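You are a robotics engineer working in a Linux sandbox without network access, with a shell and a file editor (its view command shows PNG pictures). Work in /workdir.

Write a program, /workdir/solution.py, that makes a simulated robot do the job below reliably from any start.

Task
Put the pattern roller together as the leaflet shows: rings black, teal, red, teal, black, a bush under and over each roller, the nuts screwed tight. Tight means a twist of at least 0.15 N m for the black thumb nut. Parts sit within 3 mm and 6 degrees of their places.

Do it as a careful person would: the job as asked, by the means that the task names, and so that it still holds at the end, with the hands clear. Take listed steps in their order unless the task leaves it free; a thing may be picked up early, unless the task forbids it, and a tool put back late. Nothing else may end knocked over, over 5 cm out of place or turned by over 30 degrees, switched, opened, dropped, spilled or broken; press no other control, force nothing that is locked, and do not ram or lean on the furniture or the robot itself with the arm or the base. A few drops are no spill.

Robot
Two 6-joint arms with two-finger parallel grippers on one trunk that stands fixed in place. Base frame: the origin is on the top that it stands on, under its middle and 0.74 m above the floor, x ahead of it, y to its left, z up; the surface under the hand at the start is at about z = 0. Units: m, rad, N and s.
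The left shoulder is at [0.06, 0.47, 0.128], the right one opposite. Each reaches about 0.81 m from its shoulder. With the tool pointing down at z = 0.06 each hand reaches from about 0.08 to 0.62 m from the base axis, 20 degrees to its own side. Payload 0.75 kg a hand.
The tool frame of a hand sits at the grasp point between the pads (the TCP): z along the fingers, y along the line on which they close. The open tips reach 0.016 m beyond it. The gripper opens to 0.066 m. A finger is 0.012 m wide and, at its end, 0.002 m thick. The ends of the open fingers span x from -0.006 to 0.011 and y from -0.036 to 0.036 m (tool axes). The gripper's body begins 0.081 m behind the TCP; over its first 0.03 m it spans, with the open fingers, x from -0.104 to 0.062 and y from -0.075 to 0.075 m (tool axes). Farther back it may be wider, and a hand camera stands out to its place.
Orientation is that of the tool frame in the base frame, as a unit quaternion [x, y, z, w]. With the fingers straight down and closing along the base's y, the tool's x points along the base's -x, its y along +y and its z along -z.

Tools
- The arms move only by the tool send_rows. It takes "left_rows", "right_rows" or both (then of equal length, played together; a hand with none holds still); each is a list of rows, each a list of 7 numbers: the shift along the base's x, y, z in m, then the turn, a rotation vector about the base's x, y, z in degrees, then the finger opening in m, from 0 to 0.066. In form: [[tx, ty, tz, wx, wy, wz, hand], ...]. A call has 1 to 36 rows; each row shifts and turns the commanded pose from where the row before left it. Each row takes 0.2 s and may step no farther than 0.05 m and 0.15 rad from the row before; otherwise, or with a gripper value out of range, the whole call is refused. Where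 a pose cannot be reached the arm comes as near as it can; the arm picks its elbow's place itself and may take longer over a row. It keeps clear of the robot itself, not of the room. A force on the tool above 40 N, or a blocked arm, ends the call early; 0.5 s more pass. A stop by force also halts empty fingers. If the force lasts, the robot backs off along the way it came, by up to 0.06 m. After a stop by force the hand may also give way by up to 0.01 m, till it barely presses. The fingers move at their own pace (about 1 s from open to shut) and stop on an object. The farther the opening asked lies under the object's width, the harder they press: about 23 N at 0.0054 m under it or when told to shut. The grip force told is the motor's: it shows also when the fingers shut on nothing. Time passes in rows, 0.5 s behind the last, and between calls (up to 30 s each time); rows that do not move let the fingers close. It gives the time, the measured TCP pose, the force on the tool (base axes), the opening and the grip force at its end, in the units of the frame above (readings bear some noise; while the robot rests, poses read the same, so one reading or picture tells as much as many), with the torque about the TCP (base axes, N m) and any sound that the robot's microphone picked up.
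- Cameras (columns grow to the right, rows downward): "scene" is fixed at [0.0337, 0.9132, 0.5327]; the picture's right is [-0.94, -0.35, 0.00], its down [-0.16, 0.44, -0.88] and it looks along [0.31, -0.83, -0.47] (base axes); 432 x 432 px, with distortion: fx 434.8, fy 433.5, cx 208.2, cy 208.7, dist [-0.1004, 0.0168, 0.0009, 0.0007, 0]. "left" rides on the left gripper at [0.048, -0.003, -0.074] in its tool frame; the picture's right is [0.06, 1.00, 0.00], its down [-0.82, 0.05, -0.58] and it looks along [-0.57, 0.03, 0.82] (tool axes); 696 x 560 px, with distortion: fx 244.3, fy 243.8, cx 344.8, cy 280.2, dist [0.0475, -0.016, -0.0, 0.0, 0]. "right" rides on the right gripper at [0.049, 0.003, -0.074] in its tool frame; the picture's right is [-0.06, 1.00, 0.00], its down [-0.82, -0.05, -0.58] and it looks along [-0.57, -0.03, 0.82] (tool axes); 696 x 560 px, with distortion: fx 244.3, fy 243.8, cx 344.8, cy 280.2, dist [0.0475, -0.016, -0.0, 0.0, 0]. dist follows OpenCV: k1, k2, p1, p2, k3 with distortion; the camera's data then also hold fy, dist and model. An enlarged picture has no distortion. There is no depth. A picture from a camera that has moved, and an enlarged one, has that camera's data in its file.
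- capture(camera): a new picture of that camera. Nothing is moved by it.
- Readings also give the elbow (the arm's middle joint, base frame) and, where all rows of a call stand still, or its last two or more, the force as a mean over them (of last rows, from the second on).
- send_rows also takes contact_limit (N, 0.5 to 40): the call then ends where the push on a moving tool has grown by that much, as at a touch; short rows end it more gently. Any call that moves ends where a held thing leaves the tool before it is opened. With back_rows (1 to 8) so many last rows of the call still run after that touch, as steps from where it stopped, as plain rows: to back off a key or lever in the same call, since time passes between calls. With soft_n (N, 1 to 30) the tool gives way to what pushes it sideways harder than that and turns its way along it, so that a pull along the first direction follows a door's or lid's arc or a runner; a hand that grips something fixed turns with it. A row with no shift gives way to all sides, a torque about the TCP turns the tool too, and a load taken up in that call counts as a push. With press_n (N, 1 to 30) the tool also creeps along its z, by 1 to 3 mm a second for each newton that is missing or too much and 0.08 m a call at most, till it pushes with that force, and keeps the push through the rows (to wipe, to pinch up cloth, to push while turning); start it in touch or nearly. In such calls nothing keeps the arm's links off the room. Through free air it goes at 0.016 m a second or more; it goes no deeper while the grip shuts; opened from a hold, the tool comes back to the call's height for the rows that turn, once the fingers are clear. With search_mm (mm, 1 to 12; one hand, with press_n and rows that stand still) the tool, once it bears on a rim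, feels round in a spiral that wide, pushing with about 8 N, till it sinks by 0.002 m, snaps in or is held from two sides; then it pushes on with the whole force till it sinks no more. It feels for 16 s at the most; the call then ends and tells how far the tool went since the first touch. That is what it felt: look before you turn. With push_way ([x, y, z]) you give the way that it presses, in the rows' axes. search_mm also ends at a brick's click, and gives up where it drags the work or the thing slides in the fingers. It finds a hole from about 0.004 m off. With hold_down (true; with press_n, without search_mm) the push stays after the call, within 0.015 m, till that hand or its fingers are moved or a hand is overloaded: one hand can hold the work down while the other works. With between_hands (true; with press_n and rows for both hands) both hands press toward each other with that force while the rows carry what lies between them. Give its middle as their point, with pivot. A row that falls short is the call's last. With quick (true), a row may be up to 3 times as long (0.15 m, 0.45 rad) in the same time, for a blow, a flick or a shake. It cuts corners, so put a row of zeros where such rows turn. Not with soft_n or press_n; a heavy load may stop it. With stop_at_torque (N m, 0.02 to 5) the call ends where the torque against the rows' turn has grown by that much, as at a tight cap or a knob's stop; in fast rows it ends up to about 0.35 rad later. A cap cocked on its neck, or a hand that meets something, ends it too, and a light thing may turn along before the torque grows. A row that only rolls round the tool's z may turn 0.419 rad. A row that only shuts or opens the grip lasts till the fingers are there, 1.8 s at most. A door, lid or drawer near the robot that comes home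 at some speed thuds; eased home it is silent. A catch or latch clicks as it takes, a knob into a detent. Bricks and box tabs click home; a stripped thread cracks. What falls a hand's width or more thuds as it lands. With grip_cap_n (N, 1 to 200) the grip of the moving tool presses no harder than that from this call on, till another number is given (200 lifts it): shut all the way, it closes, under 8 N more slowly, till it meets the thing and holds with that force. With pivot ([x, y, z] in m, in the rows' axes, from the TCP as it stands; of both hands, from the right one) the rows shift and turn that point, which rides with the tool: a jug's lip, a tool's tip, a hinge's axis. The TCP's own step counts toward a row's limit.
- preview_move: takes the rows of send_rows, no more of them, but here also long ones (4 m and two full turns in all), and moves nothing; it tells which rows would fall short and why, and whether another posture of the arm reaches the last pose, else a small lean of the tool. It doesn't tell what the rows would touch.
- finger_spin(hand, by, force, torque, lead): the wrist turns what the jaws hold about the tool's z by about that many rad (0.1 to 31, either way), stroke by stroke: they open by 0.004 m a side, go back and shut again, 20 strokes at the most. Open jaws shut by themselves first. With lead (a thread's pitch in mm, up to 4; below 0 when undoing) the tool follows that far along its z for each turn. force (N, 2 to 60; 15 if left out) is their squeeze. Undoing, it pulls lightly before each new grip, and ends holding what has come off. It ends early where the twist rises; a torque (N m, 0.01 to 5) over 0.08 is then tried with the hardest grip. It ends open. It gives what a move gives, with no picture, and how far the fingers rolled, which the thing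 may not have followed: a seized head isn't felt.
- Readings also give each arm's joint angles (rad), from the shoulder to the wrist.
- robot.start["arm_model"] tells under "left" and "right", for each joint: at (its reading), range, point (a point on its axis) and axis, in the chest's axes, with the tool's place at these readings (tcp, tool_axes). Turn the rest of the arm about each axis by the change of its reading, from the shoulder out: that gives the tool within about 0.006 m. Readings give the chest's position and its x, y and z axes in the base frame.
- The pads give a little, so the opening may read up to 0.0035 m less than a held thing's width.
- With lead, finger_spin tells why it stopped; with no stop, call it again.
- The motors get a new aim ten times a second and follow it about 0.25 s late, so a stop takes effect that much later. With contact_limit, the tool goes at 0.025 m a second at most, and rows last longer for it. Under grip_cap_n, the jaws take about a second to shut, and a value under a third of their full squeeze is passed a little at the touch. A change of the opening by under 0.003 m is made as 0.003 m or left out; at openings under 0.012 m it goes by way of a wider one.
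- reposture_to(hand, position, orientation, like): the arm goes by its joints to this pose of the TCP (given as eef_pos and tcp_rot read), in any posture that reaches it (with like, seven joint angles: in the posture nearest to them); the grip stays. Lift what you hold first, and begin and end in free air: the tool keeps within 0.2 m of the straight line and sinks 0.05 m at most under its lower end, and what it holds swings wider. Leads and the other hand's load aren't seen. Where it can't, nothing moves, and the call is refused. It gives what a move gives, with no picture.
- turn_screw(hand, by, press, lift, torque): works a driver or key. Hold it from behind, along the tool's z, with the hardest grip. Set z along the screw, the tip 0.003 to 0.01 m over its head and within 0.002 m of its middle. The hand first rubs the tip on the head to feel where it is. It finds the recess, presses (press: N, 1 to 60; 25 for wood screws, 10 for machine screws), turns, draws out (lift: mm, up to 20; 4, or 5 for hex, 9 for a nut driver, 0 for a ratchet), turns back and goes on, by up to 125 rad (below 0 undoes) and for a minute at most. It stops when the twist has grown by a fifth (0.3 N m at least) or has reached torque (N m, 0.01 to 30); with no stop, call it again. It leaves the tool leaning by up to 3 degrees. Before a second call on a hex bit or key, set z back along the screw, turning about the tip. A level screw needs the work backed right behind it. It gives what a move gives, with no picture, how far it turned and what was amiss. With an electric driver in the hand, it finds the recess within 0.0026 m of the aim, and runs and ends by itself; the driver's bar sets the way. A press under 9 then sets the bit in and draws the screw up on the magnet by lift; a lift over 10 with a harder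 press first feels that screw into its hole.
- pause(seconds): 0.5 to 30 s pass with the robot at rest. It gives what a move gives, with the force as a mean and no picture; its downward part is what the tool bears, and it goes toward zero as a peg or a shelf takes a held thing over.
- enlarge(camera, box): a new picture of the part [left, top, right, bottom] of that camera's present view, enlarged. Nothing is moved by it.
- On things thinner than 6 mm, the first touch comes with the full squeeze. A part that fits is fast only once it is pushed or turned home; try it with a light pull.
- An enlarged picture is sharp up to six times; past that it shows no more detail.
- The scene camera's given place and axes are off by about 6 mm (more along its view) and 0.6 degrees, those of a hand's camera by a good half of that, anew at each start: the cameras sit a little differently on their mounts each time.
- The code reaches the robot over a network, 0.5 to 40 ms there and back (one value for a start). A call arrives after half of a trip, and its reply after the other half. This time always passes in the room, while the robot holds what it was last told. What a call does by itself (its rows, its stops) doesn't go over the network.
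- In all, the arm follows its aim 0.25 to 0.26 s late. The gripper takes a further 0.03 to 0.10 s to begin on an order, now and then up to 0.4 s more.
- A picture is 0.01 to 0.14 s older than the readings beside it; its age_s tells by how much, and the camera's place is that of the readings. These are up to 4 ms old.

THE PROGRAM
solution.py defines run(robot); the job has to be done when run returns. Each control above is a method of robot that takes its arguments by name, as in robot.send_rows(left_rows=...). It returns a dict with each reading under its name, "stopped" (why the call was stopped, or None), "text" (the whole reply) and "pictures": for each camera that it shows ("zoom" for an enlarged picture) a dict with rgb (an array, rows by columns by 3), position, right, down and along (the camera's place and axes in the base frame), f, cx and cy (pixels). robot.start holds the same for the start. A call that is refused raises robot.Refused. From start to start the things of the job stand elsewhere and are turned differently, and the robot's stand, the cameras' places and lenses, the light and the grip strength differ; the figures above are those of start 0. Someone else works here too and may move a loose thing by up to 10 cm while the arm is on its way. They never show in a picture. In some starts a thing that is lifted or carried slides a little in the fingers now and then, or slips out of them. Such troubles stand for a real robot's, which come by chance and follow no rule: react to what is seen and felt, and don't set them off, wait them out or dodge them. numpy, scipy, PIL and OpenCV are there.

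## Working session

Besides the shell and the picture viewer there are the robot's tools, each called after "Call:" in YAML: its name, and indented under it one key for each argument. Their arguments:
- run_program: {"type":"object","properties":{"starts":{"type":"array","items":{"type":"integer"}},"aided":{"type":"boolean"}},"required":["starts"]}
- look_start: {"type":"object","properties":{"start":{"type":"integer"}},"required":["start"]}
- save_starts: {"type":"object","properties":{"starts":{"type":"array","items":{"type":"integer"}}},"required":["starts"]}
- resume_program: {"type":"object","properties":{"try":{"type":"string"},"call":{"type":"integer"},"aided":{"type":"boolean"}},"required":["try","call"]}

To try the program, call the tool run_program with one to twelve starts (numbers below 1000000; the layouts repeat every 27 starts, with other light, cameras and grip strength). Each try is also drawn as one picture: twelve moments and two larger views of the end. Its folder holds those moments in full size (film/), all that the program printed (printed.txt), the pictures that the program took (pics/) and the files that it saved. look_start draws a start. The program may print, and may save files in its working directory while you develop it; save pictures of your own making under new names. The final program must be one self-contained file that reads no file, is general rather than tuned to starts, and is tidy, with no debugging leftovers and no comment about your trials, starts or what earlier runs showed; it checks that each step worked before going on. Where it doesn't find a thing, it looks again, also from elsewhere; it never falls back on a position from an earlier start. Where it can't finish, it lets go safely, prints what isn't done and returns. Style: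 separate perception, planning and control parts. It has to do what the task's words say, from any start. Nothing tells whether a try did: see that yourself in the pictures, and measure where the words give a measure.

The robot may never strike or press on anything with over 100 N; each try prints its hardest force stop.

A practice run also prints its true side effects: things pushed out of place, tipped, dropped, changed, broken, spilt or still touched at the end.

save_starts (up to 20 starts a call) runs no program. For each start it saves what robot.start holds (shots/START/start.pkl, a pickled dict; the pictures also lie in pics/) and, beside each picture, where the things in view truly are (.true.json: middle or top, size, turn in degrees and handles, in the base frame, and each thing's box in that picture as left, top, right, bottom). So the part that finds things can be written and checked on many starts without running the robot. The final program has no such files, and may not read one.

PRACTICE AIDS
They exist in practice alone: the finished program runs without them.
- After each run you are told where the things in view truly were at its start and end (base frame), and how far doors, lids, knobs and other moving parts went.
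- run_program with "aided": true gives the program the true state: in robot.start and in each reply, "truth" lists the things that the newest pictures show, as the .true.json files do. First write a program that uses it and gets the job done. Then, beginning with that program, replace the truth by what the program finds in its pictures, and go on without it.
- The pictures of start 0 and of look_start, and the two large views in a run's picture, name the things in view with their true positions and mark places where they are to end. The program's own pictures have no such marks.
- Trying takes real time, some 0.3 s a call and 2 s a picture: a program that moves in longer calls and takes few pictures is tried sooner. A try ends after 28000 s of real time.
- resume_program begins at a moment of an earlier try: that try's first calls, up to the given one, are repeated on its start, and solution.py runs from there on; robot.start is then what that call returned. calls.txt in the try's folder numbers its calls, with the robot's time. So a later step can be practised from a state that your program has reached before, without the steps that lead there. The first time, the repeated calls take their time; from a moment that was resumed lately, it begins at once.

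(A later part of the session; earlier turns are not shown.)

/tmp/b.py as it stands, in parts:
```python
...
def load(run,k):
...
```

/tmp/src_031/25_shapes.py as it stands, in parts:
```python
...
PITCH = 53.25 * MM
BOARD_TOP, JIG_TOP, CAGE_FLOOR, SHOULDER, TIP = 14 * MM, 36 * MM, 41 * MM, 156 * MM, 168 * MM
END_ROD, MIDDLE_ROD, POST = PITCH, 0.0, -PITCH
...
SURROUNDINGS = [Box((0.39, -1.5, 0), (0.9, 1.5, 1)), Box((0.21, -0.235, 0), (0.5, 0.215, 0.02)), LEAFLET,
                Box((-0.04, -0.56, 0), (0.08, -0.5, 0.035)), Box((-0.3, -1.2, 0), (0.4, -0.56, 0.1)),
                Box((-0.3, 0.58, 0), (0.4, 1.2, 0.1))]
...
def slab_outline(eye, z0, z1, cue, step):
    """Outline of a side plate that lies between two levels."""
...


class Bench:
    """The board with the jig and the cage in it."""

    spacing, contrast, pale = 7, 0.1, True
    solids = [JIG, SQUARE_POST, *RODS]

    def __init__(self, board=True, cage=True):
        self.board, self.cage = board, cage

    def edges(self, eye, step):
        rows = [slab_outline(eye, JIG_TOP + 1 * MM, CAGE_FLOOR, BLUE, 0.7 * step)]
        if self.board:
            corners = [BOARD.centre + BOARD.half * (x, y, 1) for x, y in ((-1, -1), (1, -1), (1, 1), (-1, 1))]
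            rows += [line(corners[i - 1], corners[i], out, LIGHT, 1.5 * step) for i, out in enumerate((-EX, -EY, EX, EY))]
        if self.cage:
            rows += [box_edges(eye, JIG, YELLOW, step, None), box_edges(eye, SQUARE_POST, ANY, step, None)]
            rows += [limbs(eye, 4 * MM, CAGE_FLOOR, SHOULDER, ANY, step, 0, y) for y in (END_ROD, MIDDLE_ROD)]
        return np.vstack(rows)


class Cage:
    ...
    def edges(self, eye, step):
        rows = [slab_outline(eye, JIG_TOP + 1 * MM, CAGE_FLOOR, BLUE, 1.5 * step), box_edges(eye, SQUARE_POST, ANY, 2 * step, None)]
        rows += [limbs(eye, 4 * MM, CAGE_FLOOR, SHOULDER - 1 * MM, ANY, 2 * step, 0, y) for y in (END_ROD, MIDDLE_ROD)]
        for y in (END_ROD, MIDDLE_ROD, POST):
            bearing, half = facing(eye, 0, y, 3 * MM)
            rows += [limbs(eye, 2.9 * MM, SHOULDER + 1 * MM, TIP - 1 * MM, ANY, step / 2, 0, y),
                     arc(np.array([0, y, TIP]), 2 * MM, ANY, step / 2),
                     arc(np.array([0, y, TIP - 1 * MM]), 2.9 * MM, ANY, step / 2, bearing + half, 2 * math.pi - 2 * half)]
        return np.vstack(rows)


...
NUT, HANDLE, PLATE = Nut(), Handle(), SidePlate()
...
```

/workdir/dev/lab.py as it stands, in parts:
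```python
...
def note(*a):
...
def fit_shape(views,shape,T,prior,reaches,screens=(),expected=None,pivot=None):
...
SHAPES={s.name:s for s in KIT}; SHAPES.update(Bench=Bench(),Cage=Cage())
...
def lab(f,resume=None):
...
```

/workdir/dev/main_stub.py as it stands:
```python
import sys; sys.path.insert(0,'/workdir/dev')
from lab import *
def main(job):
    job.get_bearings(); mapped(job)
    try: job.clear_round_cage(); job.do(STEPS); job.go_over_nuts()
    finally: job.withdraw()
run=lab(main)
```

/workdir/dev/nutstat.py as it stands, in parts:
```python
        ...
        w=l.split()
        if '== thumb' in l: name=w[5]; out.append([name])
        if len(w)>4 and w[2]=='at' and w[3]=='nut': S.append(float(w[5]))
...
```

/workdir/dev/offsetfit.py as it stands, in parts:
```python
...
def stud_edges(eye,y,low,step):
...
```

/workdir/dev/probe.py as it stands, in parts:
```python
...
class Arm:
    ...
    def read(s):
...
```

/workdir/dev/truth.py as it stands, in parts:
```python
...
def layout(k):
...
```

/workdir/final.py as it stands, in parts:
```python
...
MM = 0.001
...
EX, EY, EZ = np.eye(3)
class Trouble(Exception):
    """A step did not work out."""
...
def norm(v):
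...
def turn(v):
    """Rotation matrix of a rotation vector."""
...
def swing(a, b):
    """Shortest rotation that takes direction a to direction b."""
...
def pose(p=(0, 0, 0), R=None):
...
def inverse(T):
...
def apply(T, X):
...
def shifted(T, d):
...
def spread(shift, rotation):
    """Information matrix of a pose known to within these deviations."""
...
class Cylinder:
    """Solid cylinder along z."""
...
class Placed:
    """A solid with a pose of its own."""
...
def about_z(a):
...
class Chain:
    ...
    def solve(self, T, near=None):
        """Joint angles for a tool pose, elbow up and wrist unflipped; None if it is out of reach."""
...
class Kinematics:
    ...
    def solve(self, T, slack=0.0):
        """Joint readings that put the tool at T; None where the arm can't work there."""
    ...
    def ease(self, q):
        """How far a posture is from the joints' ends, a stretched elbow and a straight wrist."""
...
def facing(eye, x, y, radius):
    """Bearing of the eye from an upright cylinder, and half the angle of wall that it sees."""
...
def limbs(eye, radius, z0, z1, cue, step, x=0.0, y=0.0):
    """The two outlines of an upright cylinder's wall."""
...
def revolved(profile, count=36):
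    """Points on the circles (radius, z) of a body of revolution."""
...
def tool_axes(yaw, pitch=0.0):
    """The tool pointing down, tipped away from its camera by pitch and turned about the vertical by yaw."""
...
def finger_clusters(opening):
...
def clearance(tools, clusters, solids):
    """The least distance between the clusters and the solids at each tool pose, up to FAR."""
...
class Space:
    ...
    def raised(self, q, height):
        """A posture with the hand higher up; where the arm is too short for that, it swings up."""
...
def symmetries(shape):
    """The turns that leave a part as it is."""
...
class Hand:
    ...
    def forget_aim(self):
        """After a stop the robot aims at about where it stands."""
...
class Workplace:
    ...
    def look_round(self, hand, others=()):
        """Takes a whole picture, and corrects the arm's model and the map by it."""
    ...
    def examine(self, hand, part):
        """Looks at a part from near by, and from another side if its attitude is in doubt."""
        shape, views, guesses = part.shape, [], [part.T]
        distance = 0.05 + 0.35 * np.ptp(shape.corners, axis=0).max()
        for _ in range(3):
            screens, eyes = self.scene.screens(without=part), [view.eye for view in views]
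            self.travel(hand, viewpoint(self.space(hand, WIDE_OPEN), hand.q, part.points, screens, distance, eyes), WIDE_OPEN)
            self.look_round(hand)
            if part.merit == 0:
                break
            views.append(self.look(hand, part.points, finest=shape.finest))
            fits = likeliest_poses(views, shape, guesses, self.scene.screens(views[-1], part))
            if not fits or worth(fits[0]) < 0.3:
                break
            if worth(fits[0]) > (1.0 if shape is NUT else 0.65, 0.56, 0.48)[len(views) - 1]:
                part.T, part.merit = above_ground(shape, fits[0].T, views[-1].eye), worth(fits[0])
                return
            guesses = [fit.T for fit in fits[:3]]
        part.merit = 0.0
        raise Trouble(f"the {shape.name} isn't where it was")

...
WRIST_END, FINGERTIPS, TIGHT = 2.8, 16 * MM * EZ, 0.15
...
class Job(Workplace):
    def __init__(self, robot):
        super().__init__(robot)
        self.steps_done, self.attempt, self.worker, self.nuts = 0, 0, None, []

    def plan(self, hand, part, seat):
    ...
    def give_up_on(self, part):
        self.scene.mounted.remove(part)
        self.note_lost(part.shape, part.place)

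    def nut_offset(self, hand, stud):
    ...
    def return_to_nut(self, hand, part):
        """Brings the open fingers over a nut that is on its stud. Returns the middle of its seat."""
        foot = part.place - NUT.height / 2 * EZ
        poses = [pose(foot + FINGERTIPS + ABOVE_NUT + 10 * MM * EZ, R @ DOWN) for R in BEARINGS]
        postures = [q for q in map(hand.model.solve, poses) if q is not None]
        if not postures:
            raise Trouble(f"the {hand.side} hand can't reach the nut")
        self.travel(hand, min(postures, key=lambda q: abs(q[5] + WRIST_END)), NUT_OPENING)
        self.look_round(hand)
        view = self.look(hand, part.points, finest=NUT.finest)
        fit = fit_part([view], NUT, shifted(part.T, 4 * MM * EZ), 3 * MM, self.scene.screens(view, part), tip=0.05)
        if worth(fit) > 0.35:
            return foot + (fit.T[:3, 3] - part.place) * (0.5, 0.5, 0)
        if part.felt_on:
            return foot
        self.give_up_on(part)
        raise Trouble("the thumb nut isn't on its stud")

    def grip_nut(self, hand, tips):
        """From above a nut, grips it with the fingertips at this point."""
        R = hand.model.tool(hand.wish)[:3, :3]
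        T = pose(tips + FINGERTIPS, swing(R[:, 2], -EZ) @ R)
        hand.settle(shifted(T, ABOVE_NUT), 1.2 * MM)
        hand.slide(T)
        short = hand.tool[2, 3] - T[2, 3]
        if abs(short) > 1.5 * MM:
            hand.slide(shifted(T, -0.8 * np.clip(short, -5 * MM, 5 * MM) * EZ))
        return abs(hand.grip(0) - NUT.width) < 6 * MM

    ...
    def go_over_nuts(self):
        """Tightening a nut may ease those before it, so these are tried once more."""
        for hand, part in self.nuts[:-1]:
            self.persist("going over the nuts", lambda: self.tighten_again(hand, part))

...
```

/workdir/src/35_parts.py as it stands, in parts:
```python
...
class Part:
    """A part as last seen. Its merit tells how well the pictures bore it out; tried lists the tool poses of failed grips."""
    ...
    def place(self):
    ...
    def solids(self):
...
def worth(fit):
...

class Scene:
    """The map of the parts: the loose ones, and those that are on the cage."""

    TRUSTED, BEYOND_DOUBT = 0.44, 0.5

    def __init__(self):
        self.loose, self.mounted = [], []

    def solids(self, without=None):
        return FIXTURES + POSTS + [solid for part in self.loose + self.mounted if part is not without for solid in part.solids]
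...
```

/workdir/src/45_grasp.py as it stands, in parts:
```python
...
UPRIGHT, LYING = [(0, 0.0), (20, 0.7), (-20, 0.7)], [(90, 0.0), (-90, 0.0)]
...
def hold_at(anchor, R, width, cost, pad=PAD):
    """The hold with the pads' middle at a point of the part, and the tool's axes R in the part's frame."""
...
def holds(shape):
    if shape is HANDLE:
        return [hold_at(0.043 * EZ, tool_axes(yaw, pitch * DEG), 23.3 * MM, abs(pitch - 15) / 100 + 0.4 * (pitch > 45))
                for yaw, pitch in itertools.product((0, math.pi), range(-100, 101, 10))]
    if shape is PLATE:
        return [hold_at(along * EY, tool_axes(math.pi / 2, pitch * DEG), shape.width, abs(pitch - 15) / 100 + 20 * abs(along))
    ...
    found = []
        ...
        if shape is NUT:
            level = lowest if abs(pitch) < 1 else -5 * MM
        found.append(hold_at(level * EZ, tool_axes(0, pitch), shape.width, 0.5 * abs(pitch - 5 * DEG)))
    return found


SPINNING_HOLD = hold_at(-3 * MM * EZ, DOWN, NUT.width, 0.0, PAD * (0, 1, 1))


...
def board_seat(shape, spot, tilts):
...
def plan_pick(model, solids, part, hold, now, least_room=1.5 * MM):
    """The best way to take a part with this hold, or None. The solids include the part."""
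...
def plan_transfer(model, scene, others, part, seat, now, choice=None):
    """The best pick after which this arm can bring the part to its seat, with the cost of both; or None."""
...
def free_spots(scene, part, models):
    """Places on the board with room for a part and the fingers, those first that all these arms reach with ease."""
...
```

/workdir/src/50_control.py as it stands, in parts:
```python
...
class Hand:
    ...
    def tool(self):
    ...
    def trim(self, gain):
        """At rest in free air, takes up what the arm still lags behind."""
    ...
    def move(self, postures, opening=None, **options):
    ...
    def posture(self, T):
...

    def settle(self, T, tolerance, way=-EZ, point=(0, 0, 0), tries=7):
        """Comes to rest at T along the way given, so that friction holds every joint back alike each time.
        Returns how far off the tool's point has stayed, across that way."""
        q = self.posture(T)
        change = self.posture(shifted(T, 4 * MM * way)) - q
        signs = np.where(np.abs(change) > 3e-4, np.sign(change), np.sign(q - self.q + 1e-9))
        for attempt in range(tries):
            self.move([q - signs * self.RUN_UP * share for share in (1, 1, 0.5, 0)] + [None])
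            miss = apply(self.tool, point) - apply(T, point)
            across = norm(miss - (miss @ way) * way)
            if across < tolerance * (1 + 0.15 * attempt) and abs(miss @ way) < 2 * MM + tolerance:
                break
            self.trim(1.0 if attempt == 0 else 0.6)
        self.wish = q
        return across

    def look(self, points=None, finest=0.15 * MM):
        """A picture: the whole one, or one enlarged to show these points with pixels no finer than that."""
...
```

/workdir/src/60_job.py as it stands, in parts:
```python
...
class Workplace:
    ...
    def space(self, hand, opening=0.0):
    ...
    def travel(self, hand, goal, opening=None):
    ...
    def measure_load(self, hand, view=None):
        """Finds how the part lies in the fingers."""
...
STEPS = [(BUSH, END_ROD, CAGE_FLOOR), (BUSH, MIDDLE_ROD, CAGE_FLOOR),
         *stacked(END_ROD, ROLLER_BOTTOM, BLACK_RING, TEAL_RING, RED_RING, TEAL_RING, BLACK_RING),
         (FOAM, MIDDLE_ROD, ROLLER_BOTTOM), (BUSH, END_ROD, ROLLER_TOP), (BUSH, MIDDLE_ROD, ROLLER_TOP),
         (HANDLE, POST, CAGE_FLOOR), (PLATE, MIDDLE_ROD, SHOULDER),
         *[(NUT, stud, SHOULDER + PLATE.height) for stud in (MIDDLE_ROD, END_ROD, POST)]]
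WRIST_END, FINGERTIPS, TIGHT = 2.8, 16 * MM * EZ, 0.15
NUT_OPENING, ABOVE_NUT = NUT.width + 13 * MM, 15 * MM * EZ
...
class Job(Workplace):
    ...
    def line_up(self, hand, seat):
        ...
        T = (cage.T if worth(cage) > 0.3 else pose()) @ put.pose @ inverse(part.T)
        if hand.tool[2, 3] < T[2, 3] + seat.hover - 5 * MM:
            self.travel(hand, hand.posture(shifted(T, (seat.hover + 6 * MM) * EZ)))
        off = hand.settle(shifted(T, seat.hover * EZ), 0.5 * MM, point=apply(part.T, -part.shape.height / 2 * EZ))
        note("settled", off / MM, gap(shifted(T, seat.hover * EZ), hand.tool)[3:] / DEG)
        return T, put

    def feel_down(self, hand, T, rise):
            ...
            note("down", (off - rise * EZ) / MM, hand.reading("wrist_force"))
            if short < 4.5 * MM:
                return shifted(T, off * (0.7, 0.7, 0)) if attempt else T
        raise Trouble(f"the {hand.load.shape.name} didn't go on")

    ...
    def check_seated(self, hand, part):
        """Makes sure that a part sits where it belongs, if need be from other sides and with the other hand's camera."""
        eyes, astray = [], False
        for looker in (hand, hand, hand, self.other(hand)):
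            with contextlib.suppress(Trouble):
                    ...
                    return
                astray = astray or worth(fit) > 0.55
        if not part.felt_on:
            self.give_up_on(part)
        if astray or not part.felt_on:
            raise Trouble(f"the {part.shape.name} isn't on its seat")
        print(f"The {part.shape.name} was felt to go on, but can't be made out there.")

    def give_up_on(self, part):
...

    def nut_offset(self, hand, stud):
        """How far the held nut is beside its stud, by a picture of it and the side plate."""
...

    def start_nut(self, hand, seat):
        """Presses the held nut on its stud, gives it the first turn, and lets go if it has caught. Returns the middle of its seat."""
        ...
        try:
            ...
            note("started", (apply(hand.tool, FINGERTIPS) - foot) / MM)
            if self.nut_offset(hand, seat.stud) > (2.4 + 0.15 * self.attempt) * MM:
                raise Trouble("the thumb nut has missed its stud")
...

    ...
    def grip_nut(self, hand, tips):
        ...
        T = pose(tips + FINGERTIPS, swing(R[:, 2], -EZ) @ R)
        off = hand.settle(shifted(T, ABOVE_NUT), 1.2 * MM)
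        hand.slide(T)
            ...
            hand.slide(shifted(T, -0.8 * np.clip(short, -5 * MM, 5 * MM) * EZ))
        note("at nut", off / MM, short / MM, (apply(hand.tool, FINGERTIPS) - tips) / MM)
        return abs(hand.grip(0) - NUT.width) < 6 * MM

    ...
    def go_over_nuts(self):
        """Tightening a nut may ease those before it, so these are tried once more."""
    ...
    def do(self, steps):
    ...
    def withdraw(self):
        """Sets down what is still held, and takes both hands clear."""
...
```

```bash
cd /workdir && cp -r src /tmp/src_033 && python - <<'EOF'
import re
def sub(path, old, new, count=1):
    s=open(path).read()
    assert s.count(old)>=1, (path, old)
    assert count!=1 or s.count(old)==1, (path, old, s.count(old))
    open(path,'w').write(s.replace(old,new))

# shapes
sub('src/25_shapes.py','''class Bench:
''','''def stud_edges(eye, y, foot, step):
    """Edges of the part of a stud that stands out above a level."""
    bearing, half = facing(eye, 0, y, 3 * MM)
    return np.vstack([limbs(eye, 2.9 * MM, foot + 1 * MM, TIP - 1 * MM, ANY, step, 0, y), arc(np.array([0, y, TIP]), 2 * MM, ANY, step),
                      arc(np.array([0, y, TIP - 1 * MM]), 2.9 * MM, ANY, step, bearing + half, 2 * math.pi - 2 * half)])


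class Bench:
''')
sub('src/25_shapes.py','''        for y in (END_ROD, MIDDLE_ROD, POST):
            bearing, half = facing(eye, 0, y, 3 * MM)
            rows += [limbs(eye, 2.9 * MM, SHOULDER + 1 * MM, TIP - 1 * MM, ANY, step / 2, 0, y),
                     arc(np.array([0, y, TIP]), 2 * MM, ANY, step / 2),
                     arc(np.array([0, y, TIP - 1 * MM]), 2.9 * MM, ANY, step / 2, bearing + half, 2 * math.pi - 2 * half)]
        return np.vstack(rows)
''','''        return np.vstack(rows + [stud_edges(eye, y, SHOULDER, step / 2) for y in (END_ROD, MIDDLE_ROD, POST)])


class CageTop:
    """The side plate on the cage, with nuts at these places and these studs bare."""

    spacing, contrast, pale = 2.5, 0.1, False

    def __init__(self, nuts, studs):
        self.nuts, self.studs = nuts, studs
        self.solids = [Placed(Cylinder(11 * MM, -10 * MM, 1 * MM), pose(place)) for place in nuts]

    def edges(self, eye, step):
        rows = [slab_outline(eye, SHOULDER, PLATE_TOP, BLUE, step)] + [stud_edges(eye, y, PLATE_TOP, step / 2) for y in self.studs]
        return np.vstack(rows + [NUT.edges(eye - place, step) + np.r_[place, np.zeros(9)] for place in self.nuts])
''')
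sub('src/25_shapes.py','BOARD_TOP, JIG_TOP, CAGE_FLOOR, SHOULDER, TIP = 14 * MM, 36 * MM, 41 * MM, 156 * MM, 168 * MM',
 'BOARD_TOP, JIG_TOP, CAGE_FLOOR, SHOULDER, PLATE_TOP, TIP = 14 * MM, 36 * MM, 41 * MM, 156 * MM, 161 * MM, 168 * MM')
# perception
sub('src/35_parts.py','''class Scene:
''','''def nut_offset(view, foot, stud, nuts):
    """How far the foot of a held nut is beside its stud, by the side plate and the nuts that are on it already."""
    bare = [y for y in (END_ROD, MIDDLE_ROD, POST) if y != stud and all(abs(place[1] - y) > 0.01 for place in nuts)]
    tip = np.array([0, stud, TIP])
    fits = [fit_shape([view], CageTop(nuts, bare), pose(foot - tip - 0.7 * MM * EZ), spread(3 * MM, 0.01), reaches, view.screens, pivot=foot)
            for reaches in ([13, 7, 4, 3], [5, 4, 3])]
    score, offset = max(((fit.score, norm((foot - apply(fit.T, tip))[:2])) for fit in fits), key=lambda pair: pair[0] - 15 * pair[1])
    note("offset", round(score, 2), offset / MM, [(round(fit.score, 2), (foot - apply(fit.T, tip)) / MM) for fit in fits])
    return offset if score > 0.3 else math.inf


class Scene:
''')
# grasp
sub('src/45_grasp.py','''        found.append(hold_at(level * EZ, tool_axes(0, pitch), shape.width, 0.5 * abs(pitch - 5 * DEG)))
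    return found
''','''        found.append(hold_at(level * EZ, tool_axes(0, pitch), shape.width, 0.5 * abs(pitch - 5 * DEG)))
    if shape is NUT:
        endwise = [about_z((pitch - 90) * DEG) @ turn(math.pi / 2 * EX) @ tool_axes(yaw) for pitch in (-15, 0, 15) for yaw in (0, math.pi)]
        found += [hold_at(np.zeros(3), R, shape.height, 3.0) for R in endwise]
    return found
''')
# control
sub('src/50_control.py','''    def settle(self, T, tolerance, way=-EZ, point=(0, 0, 0), tries=7):
        """Comes to rest at T along the way given, so that friction holds every joint back alike each time.
        Returns how far off the tool's point has stayed, across that way."""
        q = self.posture(T)
''','''    def settle(self, T, tolerance, way=-EZ, point=(0, 0, 0)):
        """Brings a point of the tool to rest at T along the way given, so that friction holds every joint back alike each time."""
        q, bias = self.posture(T), self.bias
''')
sub('src/50_control.py','''        for attempt in range(tries):
            self.move([q - signs''','''        for attempt in range(11):
            self.move([q - signs''')
sub('src/50_control.py','''            if across < tolerance * (1 + 0.15 * attempt) and abs(miss @ way) < 2 * MM + tolerance:
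                break
            self.trim(1.0 if attempt == 0 else 0.6)
        self.wish = q
        return across
''','''            if across < tolerance + 0.018 * MM * attempt ** 2 and abs(miss @ way) < 2 * MM + tolerance:
                break
            if attempt and across > 6.5 * MM:
                self.bias = bias
                raise Trouble(f"the {self.side} hand is held back")
            self.trim(1.0 if attempt == 0 else 0.6)
        self.wish = q
        note("settled", attempt, across / MM, miss @ way / MM)
''')
sub('src/60_job.py','''        if hand.tool[2, 3] < T[2, 3] + seat.hover - 5 * MM:
            self.travel(hand, hand.posture(shifted(T, (seat.hover + 6 * MM) * EZ)))
        off = hand.settle(shifted(T, seat.hover * EZ), 0.5 * MM, point=apply(part.T, -part.shape.height / 2 * EZ))
        note("settled", off / MM, gap(shifted(T, seat.hover * EZ), hand.tool)[3:] / DEG)
''','''        over = shifted(T, seat.hover * EZ)
        self.travel(hand, self.space(hand).raised(hand.posture(over), 14 * MM))
        note("above", gap(over, hand.tool)[:3] / MM)
        hand.settle(over, 0.5 * MM, point=apply(part.T, -part.shape.height / 2 * EZ))
''')
sub('src/60_job.py','''            if short < 4.5 * MM:
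                return shifted''','''            if norm(off[:2]) > 7 * MM:
                break
            if short < 4.5 * MM:
                return shifted''')
sub('src/60_job.py','''        eyes, astray = [], False
''','''        eyes, best = [], 0.0
''')
sub('src/60_job.py','''                astray = astray or worth(fit) > 0.55
        if not part.felt_on:
            self.give_up_on(part)
        if astray or not part.felt_on:
            raise Trouble(f"the {part.shape.name} isn't on its seat")
''','''                best = max(best, worth(fit))
        if not part.felt_on or (best < 0.2 and not part.shape.pale):
            self.give_up_on(part)
            raise Trouble(f"the {part.shape.name} isn't on the cage")
        if best > 0.55:
            raise Trouble(f"the {part.shape.name} isn't on its seat")
''')
s=open('src/60_job.py').read()
a=s.index('    def nut_offset(self, hand, stud):'); b=s.index('    def start_nut(')
s=s[:a]+'''    def has_caught(self, hand, stud):
        """Whether a picture shows the held nut right over its stud."""
        view = self.look(hand, (0, stud, PLATE_TOP) + revolved([(0.03, 0)], 8), finest=0.8 * NUT.finest)
        self.measure_load(hand, view)
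        foot = apply(hand.model.tool(view.q) @ hand.load.T, -NUT.height / 2 * EZ)
        return nut_offset(view, foot, stud, [part.place for _, part in self.nuts]) < (2.7 + 0.15 * self.attempt) * MM

'''+s[b:]
open('src/60_job.py','w').write(s)
sub('src/60_job.py','if self.nut_offset(hand, seat.stud) > (2.4 + 0.15 * self.attempt) * MM:','if not self.has_caught(hand, seat.stud):')
sub('src/60_job.py','(NUT, stud, SHOULDER + PLATE.height)','(NUT, stud, PLATE_TOP)')
sub('src/60_job.py','        off = hand.settle(shifted(T, ABOVE_NUT), 1.2 * MM)','        hand.settle(shifted(T, ABOVE_NUT), 1.2 * MM)')
sub('src/60_job.py','note("at nut", off / MM, short','note("at nut", 0, short')
EOF
grep -n "first = len" src/60_job.py
cat > dev/t158.py <<'EOF'
import sys; sys.path.insert(0,'/workdir/dev')
from lab import *
st=pickle.load(open('/workdir/runs/033_start158/state_end.pkl','rb'))
S=Scene(); S.loose=[Part(SHAPES[n],T,m) for n,T,m in st['loose']]; S.mounted=[Part(SHAPES[n],T,m) for n,T,m in st['mounted']]
part=S.loose[0]; m=st['hands']['right']['model']; now=st['hands']['right']['wish']; print(len(S.loose),part.place)
for h in holds(NUT)[-6:]:
    p=plan_pick(m,S.solids(),part,h,now); print(inverse(h.held)[:3,1],inverse(h.held)[:3,2],p and (p.cost,p.opening,p.back,(part.T@p.symmetry@inverse(h.held))[:3,:]))
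for spot in free_spots(S,part,[m])[:2]:
    for tilts in (UPRIGHT,LYING):
        t=time.time(); p=plan_transfer(m,S,[],part,board_seat(NUT,spot,tilts),now); print(spot*1e3,tilts,p and p.cost,time.time()-t)
EOF
python dev/t158.py
```

```text
513:            first = len(twists)
1 [ 0.  -0.5  0. ]
[ 0. -0.  1.] [ 1.  -0.3 -0. ] None
[-0.  0. -1.] [ 1.  -0.3 -0. ] None
[0. 0. 1.] [ 1.  0. -0.] None
[-0.  0. -1.] [ 1.  0. -0.] None
[0. 0. 1.] [ 1.   0.3 -0. ] None
[-0.  0. -1.] [ 1.   0.3 -0. ] None
[ 100. -260.   30.] [(0, 0.0), (20, 0.7), (-20, 0.7)] None 0.29151129722595215
[ 100. -260.   30.] [(90, 0.0), (-90, 0.0)] None 0.3073544502258301
[ 160. -380.   30.] [(0, 0.0), (20, 0.7), (-20, 0.7)] None 0.2856936454772949
[ 160. -380.   30.] [(90, 0.0), (-90, 0.0)] None 0.290128231048584
```

```bash
cd /workdir && cat > dev/t158b.py <<'EOF'
import sys; sys.path.insert(0,'/workdir/dev')
from lab import *
st=pickle.load(open('/workdir/runs/033_start158/state_end.pkl','rb'))
S=Scene(); S.loose=[Part(SHAPES[n],T,m) for n,T,m in st['loose']]; S.mounted=[Part(SHAPES[n],T,m) for n,T,m in st['mounted']]
np.set_printoptions(precision=2)
part=S.loose[0]; m=st['hands']['right']['model']; now=st['hands']['right']['wish']; print(part.T[:3,:3],part.place*1e3)
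for h in holds(NUT)[-4:-2]:
  for Sy in symmetries(NUT):
    T=part.T@pose(R=Sy)@inverse(h.held)
    if T[2,2]<-.5:
        q=m.solve(T,-.02); cl=[*finger_clusters(.033),*GRIPPER_BODY]
        print(T[:3,2],T[:3,0],q is not None and round(m.ease(q),2),'block',clearance(T,cl,[SURROUNDINGS[3]])*1e3,'far',clearance(T,cl,[SURROUNDINGS[4]])*1e3,'part',clearance(T,cl,part.solids)*1e3,'floor',clearance(T,cl[:2],FLOORS)*1e3,clearance(T,cl[2:],FLOORS)*1e3)
EOF
python dev/t158b.py; python - <<'EOF'
import sys; sys.path.insert(0,'/workdir/dev')
from truth import layout
import collections
for k in range(27):
    print(k,[(t['name'],t['centre'],t['size'],t['yaw']) for t in layout(k) if 'cork' in t['name'] or 'block' in t['name']])
EOF
```

```text
[[-0.09 -0.17 -0.98]
 [-0.21 -0.96  0.18]
 [-0.97  0.23  0.05]] [   6.59 -489.47   12.14]
[-0.09 -0.21 -0.97] [-0.17 -0.96  0.23] 0.7 block [-1.3] far [23.04] part [6.5] floor [5.04] [26.64]
[-0.13 -0.45 -0.88] [-0.14 -0.87  0.47] 0.86 block [0.1] far [30.] part [6.5] floor [4.15] [21.13]
[-0.16 -0.66 -0.73] [-0.1  -0.72  0.68] 0.82 block [-0.14] far [30.] part [6.5] floor [3.74] [-4.99]
[-0.18 -0.83 -0.53] [-0.05 -0.53  0.85] 0.64 block [0.12] far [30.] part [6.5] floor [3.84] [-43.77]
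[ 0.1   0.72 -0.68] [-0.16 -0.66 -0.73] 0.55 block [-17.94] far [-52.57] part [6.5] floor [3.72] [16.33]
[ 0.05  0.53 -0.85] [-0.18 -0.83 -0.53] 0.68 block [-13.11] far [-36.82] part [6.5] floor [4.] [21.89]
[ 0.    0.3  -0.96] [-0.19 -0.94 -0.29] 0.59 block [-8.4] far [-21.01] part [6.5] floor [4.77] [26.6]
[-0.05  0.04 -1.  ] [-0.18 -0.98 -0.03] 0.59 block [-4.85] far [0.77] part [6.5] floor [5.97] [30.]
[-0.09 -0.21 -0.97] [ 0.17  0.96 -0.23] 0.7 block [-3.47] far [25.85] part [6.5] floor [5.04] [27.63]
[-0.13 -0.45 -0.88] [ 0.14  0.87 -0.47] 0.67 block [0.1] far [30.] part [6.5] floor [4.15] [23.19]
[-0.16 -0.66 -0.73] [ 0.1   0.72 -0.68] 0.51 block [-0.14] far [30.] part [6.5] floor [3.74] [9.29]
[-0.18 -0.83 -0.53] [ 0.05  0.53 -0.85] 0.4 block [0.12] far [30.] part [6.5] floor [3.84] [-16.47]
[ 0.1   0.72 -0.68] [0.16 0.66 0.73] 0.75 block [-18.23] far [-58.83] part [6.5] floor [3.72] [-0.96]
[ 0.05  0.53 -0.85] [0.18 0.83 0.53] 0.68 block [-15.42] far [-59.] part [6.5] floor [4.] [19.58]
[ 0.    0.3  -0.96] [0.19 0.94 0.29] 0.59 block [-11.33] far [-26.14] part [6.5] floor [4.77] [25.33]
[-0.05  0.04 -1.  ] [0.18 0.98 0.03] 0.59 block [-7.86] far [5.11] part [6.5] floor [5.97] [30.]
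0 [('cork block', [0.35, -0.49, 0.014], [0.075, 0.045, 0.028], 0.0)]
1 [('cork block', [0.35, -0.49, 0.014], [0.075, 0.045, 0.028], 0.0)]
2 []
3 []
4 []
5 []
6 [('cork block', [0.35, -0.49, 0.014], [0.075, 0.045, 0.028], 0.0)]
7 []
8 []
9 [('cork block', [0.35, -0.49, 0.014], [0.075, 0.045, 0.028], 0.0)]
10 []
11 [('cork block', [0.35, -0.49, 0.014], [0.075, 0.045, 0.028], 0.0)]
12 []
13 [('cork block', [0.35, -0.49, 0.014], [0.075, 0.045, 0.028], 0.0)]
14 []
15 []
16 [('cork block', [0.35, -0.49, 0.014], [0.075, 0.045, 0.028], 0.0)]
17 []
18 []
19 [('cork block', [0.35, -0.49, 0.014], [0.075, 0.045, 0.028], 0.0)]
20 []
21 []
22 []
23 []
24 []
25 [('cork block', [0.35, -0.49, 0.014], [0.075, 0.045, 0.028], 0.0)]
26 [('cork block', [0.35, -0.49, 0.014], [0.075, 0.045, 0.028], 0.0)]
```

```bash
cd /workdir && sed -i 's/Box((-0.04, -0.56, 0), (0.08, -0.5, 0.035))/Box((-0.025, -0.56, 0), (0.065, -0.506, 0.03))/' src/25_shapes.py && python dev/t158.py && sed -n 505,525p src/60_job.py && cat > solution.py <<'EOF'
import sys; sys.path.insert(0,'/workdir/dev')
from lab import *
def main(job):
    for h in job.hands: h.forget_aim()
    job.nuts=[(job.hands[0],p) for p in job.scene.mounted if p.shape is NUT]
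    for _,p in job.nuts: p.felt_on=True
    try: job.do(STEPS[14:]); job.go_over_nuts()
    finally: job.withdraw()
run=lab(main,('033_start158',14))
EOF
```

```text
1 [ 0.  -0.5  0. ]
[ 0. -0.  1.] [ 1.  -0.3 -0. ] (np.float64(0.06266527034024663), 0.033, np.float64(0.03), array([[-0.1, -1. , -0.1,  0. ],
       [-0.9,  0.2, -0.5, -0.5],
       [ 0.5,  0.1, -0.9,  0. ]]))
[-0.  0. -1.] [ 1.  -0.3 -0. ] (np.float64(0.06860560875461084), 0.033, np.float64(0.03), array([[ 0.1,  1. , -0.1,  0. ],
       [ 0.9, -0.2, -0.5, -0.5],
       [-0.5, -0.1, -0.9,  0. ]]))
[0. 0. 1.] [ 1.  0. -0.] (np.float64(0.06266527034024663), 0.033, np.float64(0.03), array([[-0.1, -1. , -0.1,  0. ],
       [-0.9,  0.2, -0.5, -0.5],
       [ 0.5,  0.1, -0.9,  0. ]]))
[-0.  0. -1.] [ 1.  0. -0.] (np.float64(0.06860560875461086), 0.033, np.float64(0.03), array([[ 0.1,  1. , -0.1,  0. ],
       [ 0.9, -0.2, -0.5, -0.5],
       [-0.5, -0.1, -0.9,  0. ]]))
[0. 0. 1.] [ 1.   0.3 -0. ] (np.float64(0.06266527034024663), 0.033, np.float64(0.03), array([[-0.1, -1. , -0.1,  0. ],
       [-0.9,  0.2, -0.5, -0.5],
       [ 0.5,  0.1, -0.9,  0. ]]))
[-0.  0. -1.] [ 1.   0.3 -0. ] (np.float64(0.06860560875461086), 0.033, np.float64(0.03), array([[ 0.1,  1. , -0.1,  0. ],
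       [ 0.9, -0.2, -0.5, -0.5],
       [-0.5, -0.1, -0.9,  0. ]]))
[ 100. -260.   30.] [(0, 0.0), (20, 0.7), (-20, 0.7)] None 0.6617951393127441
[ 100. -260.   30.] [(90, 0.0), (-90, 0.0)] 3.0626652703402466 0.31134724617004395
[ 160. -380.   30.] [(0, 0.0), (20, 0.7), (-20, 0.7)] None 0.6561956405639648
[ 160. -380.   30.] [(90, 0.0), (-90, 0.0)] 3.0626652703402466 0.3014836311340332
        return False

    def tighten(self, hand, part, foot, quick_strokes):
        """Turns a nut stroke by stroke till it is tight. The twist doesn't count where the fingertips may rub on the plate."""
        twists = [0.0] * 20
        for stroke in range(12):
            hand.idle_twists.append(hand.roll(-WRIST_END))
            quick_strokes *= twists[-1] < 0.8 * TIGHT
            first = len(twists)
            try:
                if not self.grip_nut(hand, foot + (7 + max(0, quick_strokes - stroke)) * MM * EZ):
                    raise Trouble("the fingers missed the thumb nut")
                if self.turn_nut(hand, twists, 2 * WRIST_END if stroke < quick_strokes else 0.15 if part.felt_on else 0.4):
                    if apply(hand.tool, FINGERTIPS)[2] > foot[2] + 4 * MM:
                        part.felt_on = True
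                        return
                    twists += [0.0] * 20
            finally:
                note("turned", stroke, np.median(hand.idle_twists), (np.array(twists[first:]) * 100).astype(int), hand.wish[5], hand.width / MM, (apply(hand.tool, FINGERTIPS) - foot) / MM)
                self.leave_nut(hand)
        raise Trouble("the thumb nut doesn't get tight")
```

Call:
resume_program:
  try: "033_start158"
  call: 692

```text
start 158: the program ran to its end; ended at 1391 s after 251 calls; force stops 0; side effects: none; picture: runs/034_start158/film.png
truly, at the start (base frame, m): white bush middle [0.399, 0.051, 0.019], turned 84.0 degrees; white bush middle [0.494, 0.425, 0.019], turned -133.0 degrees; white bush middle [0.329, 0.378, 0.019], turned 88.0 degrees; white bush middle [0.396, 0.401, 0.019], turned 48.0 degrees; foam feed roller middle [0.336, -0.165, 0.062], turned 179.0 degrees; black stripe ring middle [0.396, 0.3, 0.021], turned 86.0 degrees; teal dot ring middle [0.265, 0.21, 0.023], turned -90.0 degrees; red leaf ring middle [0.187, 0.233, 0.032], turned 41.0 degrees; teal dot ring middle [0.252, 0.074, 0.023], turned -90.0 degrees; black stripe ring middle [0.381, 0.196, 0.021], turned 49.0 degrees; roller handle middle [0.265, -0.277, 0.07], turned -90.0 degrees; blue side plate middle [0.455, 0.04, 0.029], turned -90.0 degrees; black thumb nut middle [0.431, -0.378, 0.024], turned 151.0 degrees; black thumb nut middle [0.337, -0.449, 0.012], turned 80.0 degrees; black thumb nut middle [0.368, -0.241, 0.024], turned 89.0 degrees; roller cage middle [0.33, 0.04, 0.094], turned -90.0 degrees
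truly, at the end (base frame, m): foam feed roller middle [0.329, 0.04, 0.098], turned 164.0 degrees; black stripe ring middle [0.331, 0.093, 0.139], turned 55.0 degrees; teal dot ring middle [0.331, 0.093, 0.124], turned -104.0 degrees; red leaf ring middle [0.331, 0.093, 0.098], turned 54.0 degrees; teal dot ring middle [0.331, 0.093, 0.071], turned -60.0 degrees; black stripe ring middle [0.331, 0.093, 0.056], turned 77.0 degrees; roller handle middle [0.329, -0.074, 0.098], turned -91.0 degrees; blue side plate middle [0.33, 0.04, 0.159], turned -90.0 degrees; black thumb nut middle [0.33, 0.093, 0.171], turned -59.0 degrees; black thumb nut middle [0.33, -0.013, 0.172], turned 5.0 degrees; black thumb nut middle [0.33, 0.04, 0.171], turned 80.0 degrees; cork block middle [0.35, -0.49, 0.014], turned 0.0 degrees; putty tub middle [0.345, -0.575, 0.019], turned -90.0 degrees; chalk box middle [0.35, -0.658, 0.011], turned 0.0 degrees; green t-shirt middle [0.106, -0.715, 0.042], its own corners (two of the hem, then the upper outer ends) [[-0.017, -0.717, 0.004], [0.121, -0.695, 0.001], [0.014, -0.841, 0.002], [0.033, -0.653, 0.001]], the middle of its top edge [0.235, -0.745, 0.004], 13% lying open; red scrap tray middle [0.155, 0.735, 0.018], turned -90.0 degrees
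```

```bash
cd /workdir && cut -c1-170 runs/034_start158/out.txt
```

```text
1054 p0 == thumb nut square post
1054 p0 step 14 call 692 cpu 1
1070 p2 examine thumb nut [(0.48, 90), (0.32, 87), (0.31, 90), (0.3, 82)] [   8.3 -489.7   11.9]
1076 p4 examine thumb nut [(0.55, 86), (0.48, 99), (0.39, 80), (0.38, 87), (0.38, 88)] [   6.9 -489.4   10.1]
1084 p6 examine thumb nut [(0.51, 91), (0.51, 90), (0.36, 81), (0.36, 81), (0.32, 81)] [   7.3 -488.9    9. ]
1084 p6 restage right (90, 0.0) False [ 100.  -260.    25.7] 3.02 [-0. -1. -0.]
1092 p7 before 0.35 85 [-1.  -0.7 -0.4] [0.  0.2 4.6]
thumb nut, square post: the thumb nut isn't where it was
1094 p9 examine thumb nut [(0.36, 88), (0.34, 88), (0.33, 140), (0.32, 90), (0.32, 85)] [   9.2 -485.4    8.9]
1100 p11 examine thumb nut [(0.6, 92), (0.6, 89), (0.4, 87), (0.36, 139), (0.35, 89)] [   7.6 -489.5   12.9]
1100 p11 restage right (90, 0.0) False [ 100.  -260.    25.7] 3.03 [ 0.  1. -0.]
1109 p12 before 0.72 86 [-0.5  0.2  0.1] [-0.  -0.4  0.6]
1110 p12 settled 0 0.95 0.31
1112 p12 at part [0.4 0.5 0.4]
1113 p12 grip 19.40 23.40
1114 p13 held 0.54 46 [0.1 0.  0.2] [ 0.7 -3.3 -0.1]
1117 p15 held 0.87 46 [-0.4 -0.2  1.2] [ 0.6 -0.2  1. ]
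1120 p15 settled 0 0.22 -0.76
1124 p15 left [-0.3  1.3 -1.3]
1126 p17 examine thumb nut [(0.87, 86), (0.87, 86), (0.83, 94), (0.4, 144), (0.39, 140)] [  99.9 -259.5   27. ]
1131 p19 examine thumb nut [(0.87, 86), (0.87, 86), (0.87, 86), (0.87, 86), (0.87, 86)] [ 100.4 -260.3   27.8]
1131 p19 restage right (0, 0.0) True [-120.  -40.   24.] 1.37 [ 0.9  0.  -0.5]
1141 p20 before 0.74 110 [-0.4  0.9 -0.4] [1.3 1.4 0.6]
1143 p20 settled 0 0.66 -0.25
1145 p20 at part [-0.2 -0.4 -0.4]
1146 p20 grip 22.30 23.50
1148 p21 held 0.76 71 [0.2 0.1 0.7] [-0.  -0.5 -0. ]
1157 p23 held 0.87 73 [ 0.2  0.  -0.6] [0.2 0.2 0.2]
1160 p23 settled 0 1.63 0.57
1164 p23 left [ 1.5 -0.2 -3.7]
1167 p25 examine thumb nut [(0.81, 1), (0.8, 1), (0.52, 135), (0.52, 135), (0.51, 136)] [-122.8  -38.2   26.8]
1171 p27 examine thumb nut [(0.78, 0), (0.78, 0), (0.78, 1), (0.56, 76), (0.54, 86)] [-123.1  -39.3   25.1]
1171 p27 plan right 0.21 [ 0.  0. -1.] 0.037 0.022
1177 p28 before 0.70 110 [0.8 1.  1.3] [0.2 0.3 2.4]
1178 p28 settled 0 0.029 -0.71
1180 p28 at part [-0.3 -0.3 -1. ]
1181 p28 grip 22.40 23.20
1182 p29 held 0.72 69 [0.1 0.1 1. ] [ 0.5  0.9 -0.2]
1192 p31 held 0.64 101 [-0.3 -0.   0.3] [-0.5 -0.5 -0.1]
1192 p31 cage 0.70 38 [-0.9 -0.4  1.4] [-0.  -0.1 -0. ]
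1194 p31 above [-0.2 -0.6 15.6]
1203 p31 settled 5 0.26 2.11
1204 p31 on stud [1.8 1.3 7. ] -2.64
1209 p31 started [-1.5  1.4 10.8]
1209 p32 held 0.64 120 [ 0.   0.2 -0.4] [-0.8 -0.2 -0.5]
1209 p32 offset 0.71 1.59 [(0.71, array([0.6, 1.5, 1.6])), (0.69, array([0.6, 1.4, 1.7]))]
1217 p32 settled 0 1.16 2.72
1219 p32 at nut 0 -1.59 [ 1.2 -0.2 -0.3]
1224 p32 turned 0 0.12 [-3  0] 2.80 22.60 [ 1.4  0.  10.5]
1233 p32 settled 1 0.60 -0.16
1234 p32 at nut 0 0.27 [-0.7  0.1  0.3]
1240 p32 turned 1 0.13 [-5 -9] 2.80 22.60 [-1.6 -0.9  9.8]
1251 p32 settled 3 1.16 0.75
1252 p32 at nut 0 -0.85 [ 0.7 -0.8 -0.9]
1257 p32 turned 2 0.12 [0 0] 2.80 22.40 [-1.7 -0.2  6.9]
1265 p32 settled 0 0.84 0.54
1266 p32 at nut 0 -0.51 [-0.   0.8 -0.5]
1277 p32 turned 3 0.12 [-2 -2  2  0  0 -1 -3  3 -1 -3  3  1  0  0 -1] 2.80 22.90 [-1.5  0.3  7. ]
1286 p32 settled 1 0.18 1.97
1288 p32 at nut 0 -1.64 [ 0.1 -0.8  2.3]
1300 p32 turned 4 0.12 [-2 -5  5  0  5  2  0  2 -2  2  0  2 -4 -3 -1] 2.80 22.60 [0.6 0.4 8.6]
1306 p32 settled 0 0.61 1.87
1308 p32 at nut 0 -1.34 [ 0.3 -0.5 -1.3]
1324 p32 turned 5 0.12 [ 0  0  4  2  9  1  7  5  6  1 -2 -1 -2 15 13 12  8 17 23 28 26] 2.30 22.60 [-3.1  0.6  6.6]
1326 p33 seated 0.63 112 [-0.5  0.1  3.6] [-0.1  0.   2.8]
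1326 p33 == again [  0.   0. 171.]
1338 p35 nut again 0.57 111 [-0.6 -1.2  3.4]
1342 p35 settled 1 1.21 0.46
1343 p35 at nut 0 -0.95 [ 0.6  0.9 -0.9]
1349 p35 turned 0 0.082 [14 15 13 11 18 29 29] -2.05 22.60 [-0.4  1.1  6.7]
1351 p35 == again [  0.   53.2 171. ]
1354 p37 nut again 0.55 115 [ 0.5 -2.7  6.8]
1356 p37 settled 0 0.52 -0.34
1358 p37 at nut 0 0.94 [-0.3  0.6  0.9]
1365 p37 turned 0 0.085 [21 20 14 21  6 10 -6] -1.95 0.000 [-9.9 -6.9  9.2]
going over the nuts: the left wrist was held up: stopped in row 1 (left hand): the held thing left the tool; the commanded pose is now the measured one
1371 p39 nut again 0.55 114 [-0.1 -1.9  5.6]
1375 p39 settled 1 0.70 0.75
1376 p39 at nut 0 0.048 [-0.4 -0.6  0. ]
1383 p39 turned 0 0.089 [28 17  9 17 -4  1] -2.01 0.000 [-10.1  -7.9   9. ]
1391 p39 end cpu 20
```

```bash
cd /workdir && cat > dev/sub.py <<'EOF'
def sub(path, old, new):
    path='/workdir/src/'+path; s=open(path).read()
    assert s.count(old)==1, (path, old, s.count(old))
    open(path,'w').write(s.replace(old,new))
EOF
python - <<'EOF'
import sys; sys.path.insert(0,'/workdir/dev')
from sub import sub
J='60_job.py'
sub(J,'''        self.steps_done, self.attempt, self.worker, self.nuts = 0, 0, None, []
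''','''        self.steps_done, self.attempt, self.worker = 0, 0, None
        self.tightened = {}  # nut: the hand that turned it, and the middle of its seat as that hand found it
''')
sub(J,"[part.place for _, part in self.nuts])","[part.place for part in self.tightened])")
sub(J,'''        self.look_round(hand)
        view = self.look(hand, part.points, finest=NUT.finest)
''','''        self.look_round(hand)
        if part in self.tightened:
            return self.tightened[part][1]
        view = self.look(hand, part.points, finest=NUT.finest)
''')
sub(J,'''        if part.felt_on:
            return foot
        self.give_up_on(part)
''','''        self.give_up_on(part)
''')
sub(J,'''    def grip_nut(self, hand, tips):
        """From above a nut, grips it with the fingertips at this point."""
        R = hand.model.tool(hand.wish)[:3, :3]
        T = pose(tips + FINGERTIPS, swing(R[:, 2], -EZ) @ R)
''','''    def grip_nut(self, hand, tips, inset):
        """From above a nut, grips it with the fingertips at this point, and so far toward the pads' middle from the wrist's axis."""
        R = hand.model.tool(hand.wish)[:3, :3]
        T = pose(tips + FINGERTIPS - inset * R[:, 0], swing(R[:, 2], -EZ) @ R)
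''')
sub(J,'''        twists = [0.0] * 20
        for stroke in range(12):
''','''        twists, (step, inset) = [0.0] * 20, (0.15, 2.5 * MM) if part in self.tightened else (0.4, 0.6 * MM)
        for stroke in range(12):
''')
sub(J,'''            first = len(twists)
''','')
sub(J,"* MM * EZ):\n                    raise Trouble(\"the fingers missed the thumb nut\")","* MM * EZ, inset):\n                    raise Trouble(\"the fingers missed the thumb nut\")")
sub(J,"else 0.15 if part.felt_on else 0.4):","else step):")
sub(J,"                        part.felt_on = True\n","                        part.felt_on, self.tightened[part] = True, (hand, foot)\n")
sub(J,"(np.array(twists[first:]) * 100)","(np.array(twists[20:][-14:]) * 100)")
sub(J,'''        if shape is NUT:
            self.nuts.append((self.worker, self.scene.mounted[-1]))
''','')
sub(J,"for hand, part in self.nuts[:-1]:","for part, (hand, _) in list(self.tightened.items())[:-1]:")
sub(J,'''        self.scene.mounted.remove(part)
''','''        self.scene.mounted.remove(part)
        self.tightened.pop(part, None)
''')
EOF
python dev/build.py final.py; cp dev/main_stub.py solution.py; sed -i "s/if '== thumb' in l: name=w\[5\]; out.append(\[name\])/if '== thumb' in l or '== again' in l: name=w[5] if 'thumb' in l else 'agn'; out.append([name])/" dev/nutstat.py; python -c "print([(s,s%27) for s in range(171,200)])"
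```

```text
lines 2413 longest 147
[(171, 9), (172, 10), (173, 11), (174, 12), (175, 13), (176, 14), (177, 15), (178, 16), (179, 17), (180, 18), (181, 19), (182, 20), (183, 21), (184, 22), (185, 23), (186, 24), (187, 25), (188, 26), (189, 0), (190, 1), (191, 2), (192, 3), (193, 4), (194, 5), (195, 6), (196, 7), (197, 8), (198, 9), (199, 10)]
```

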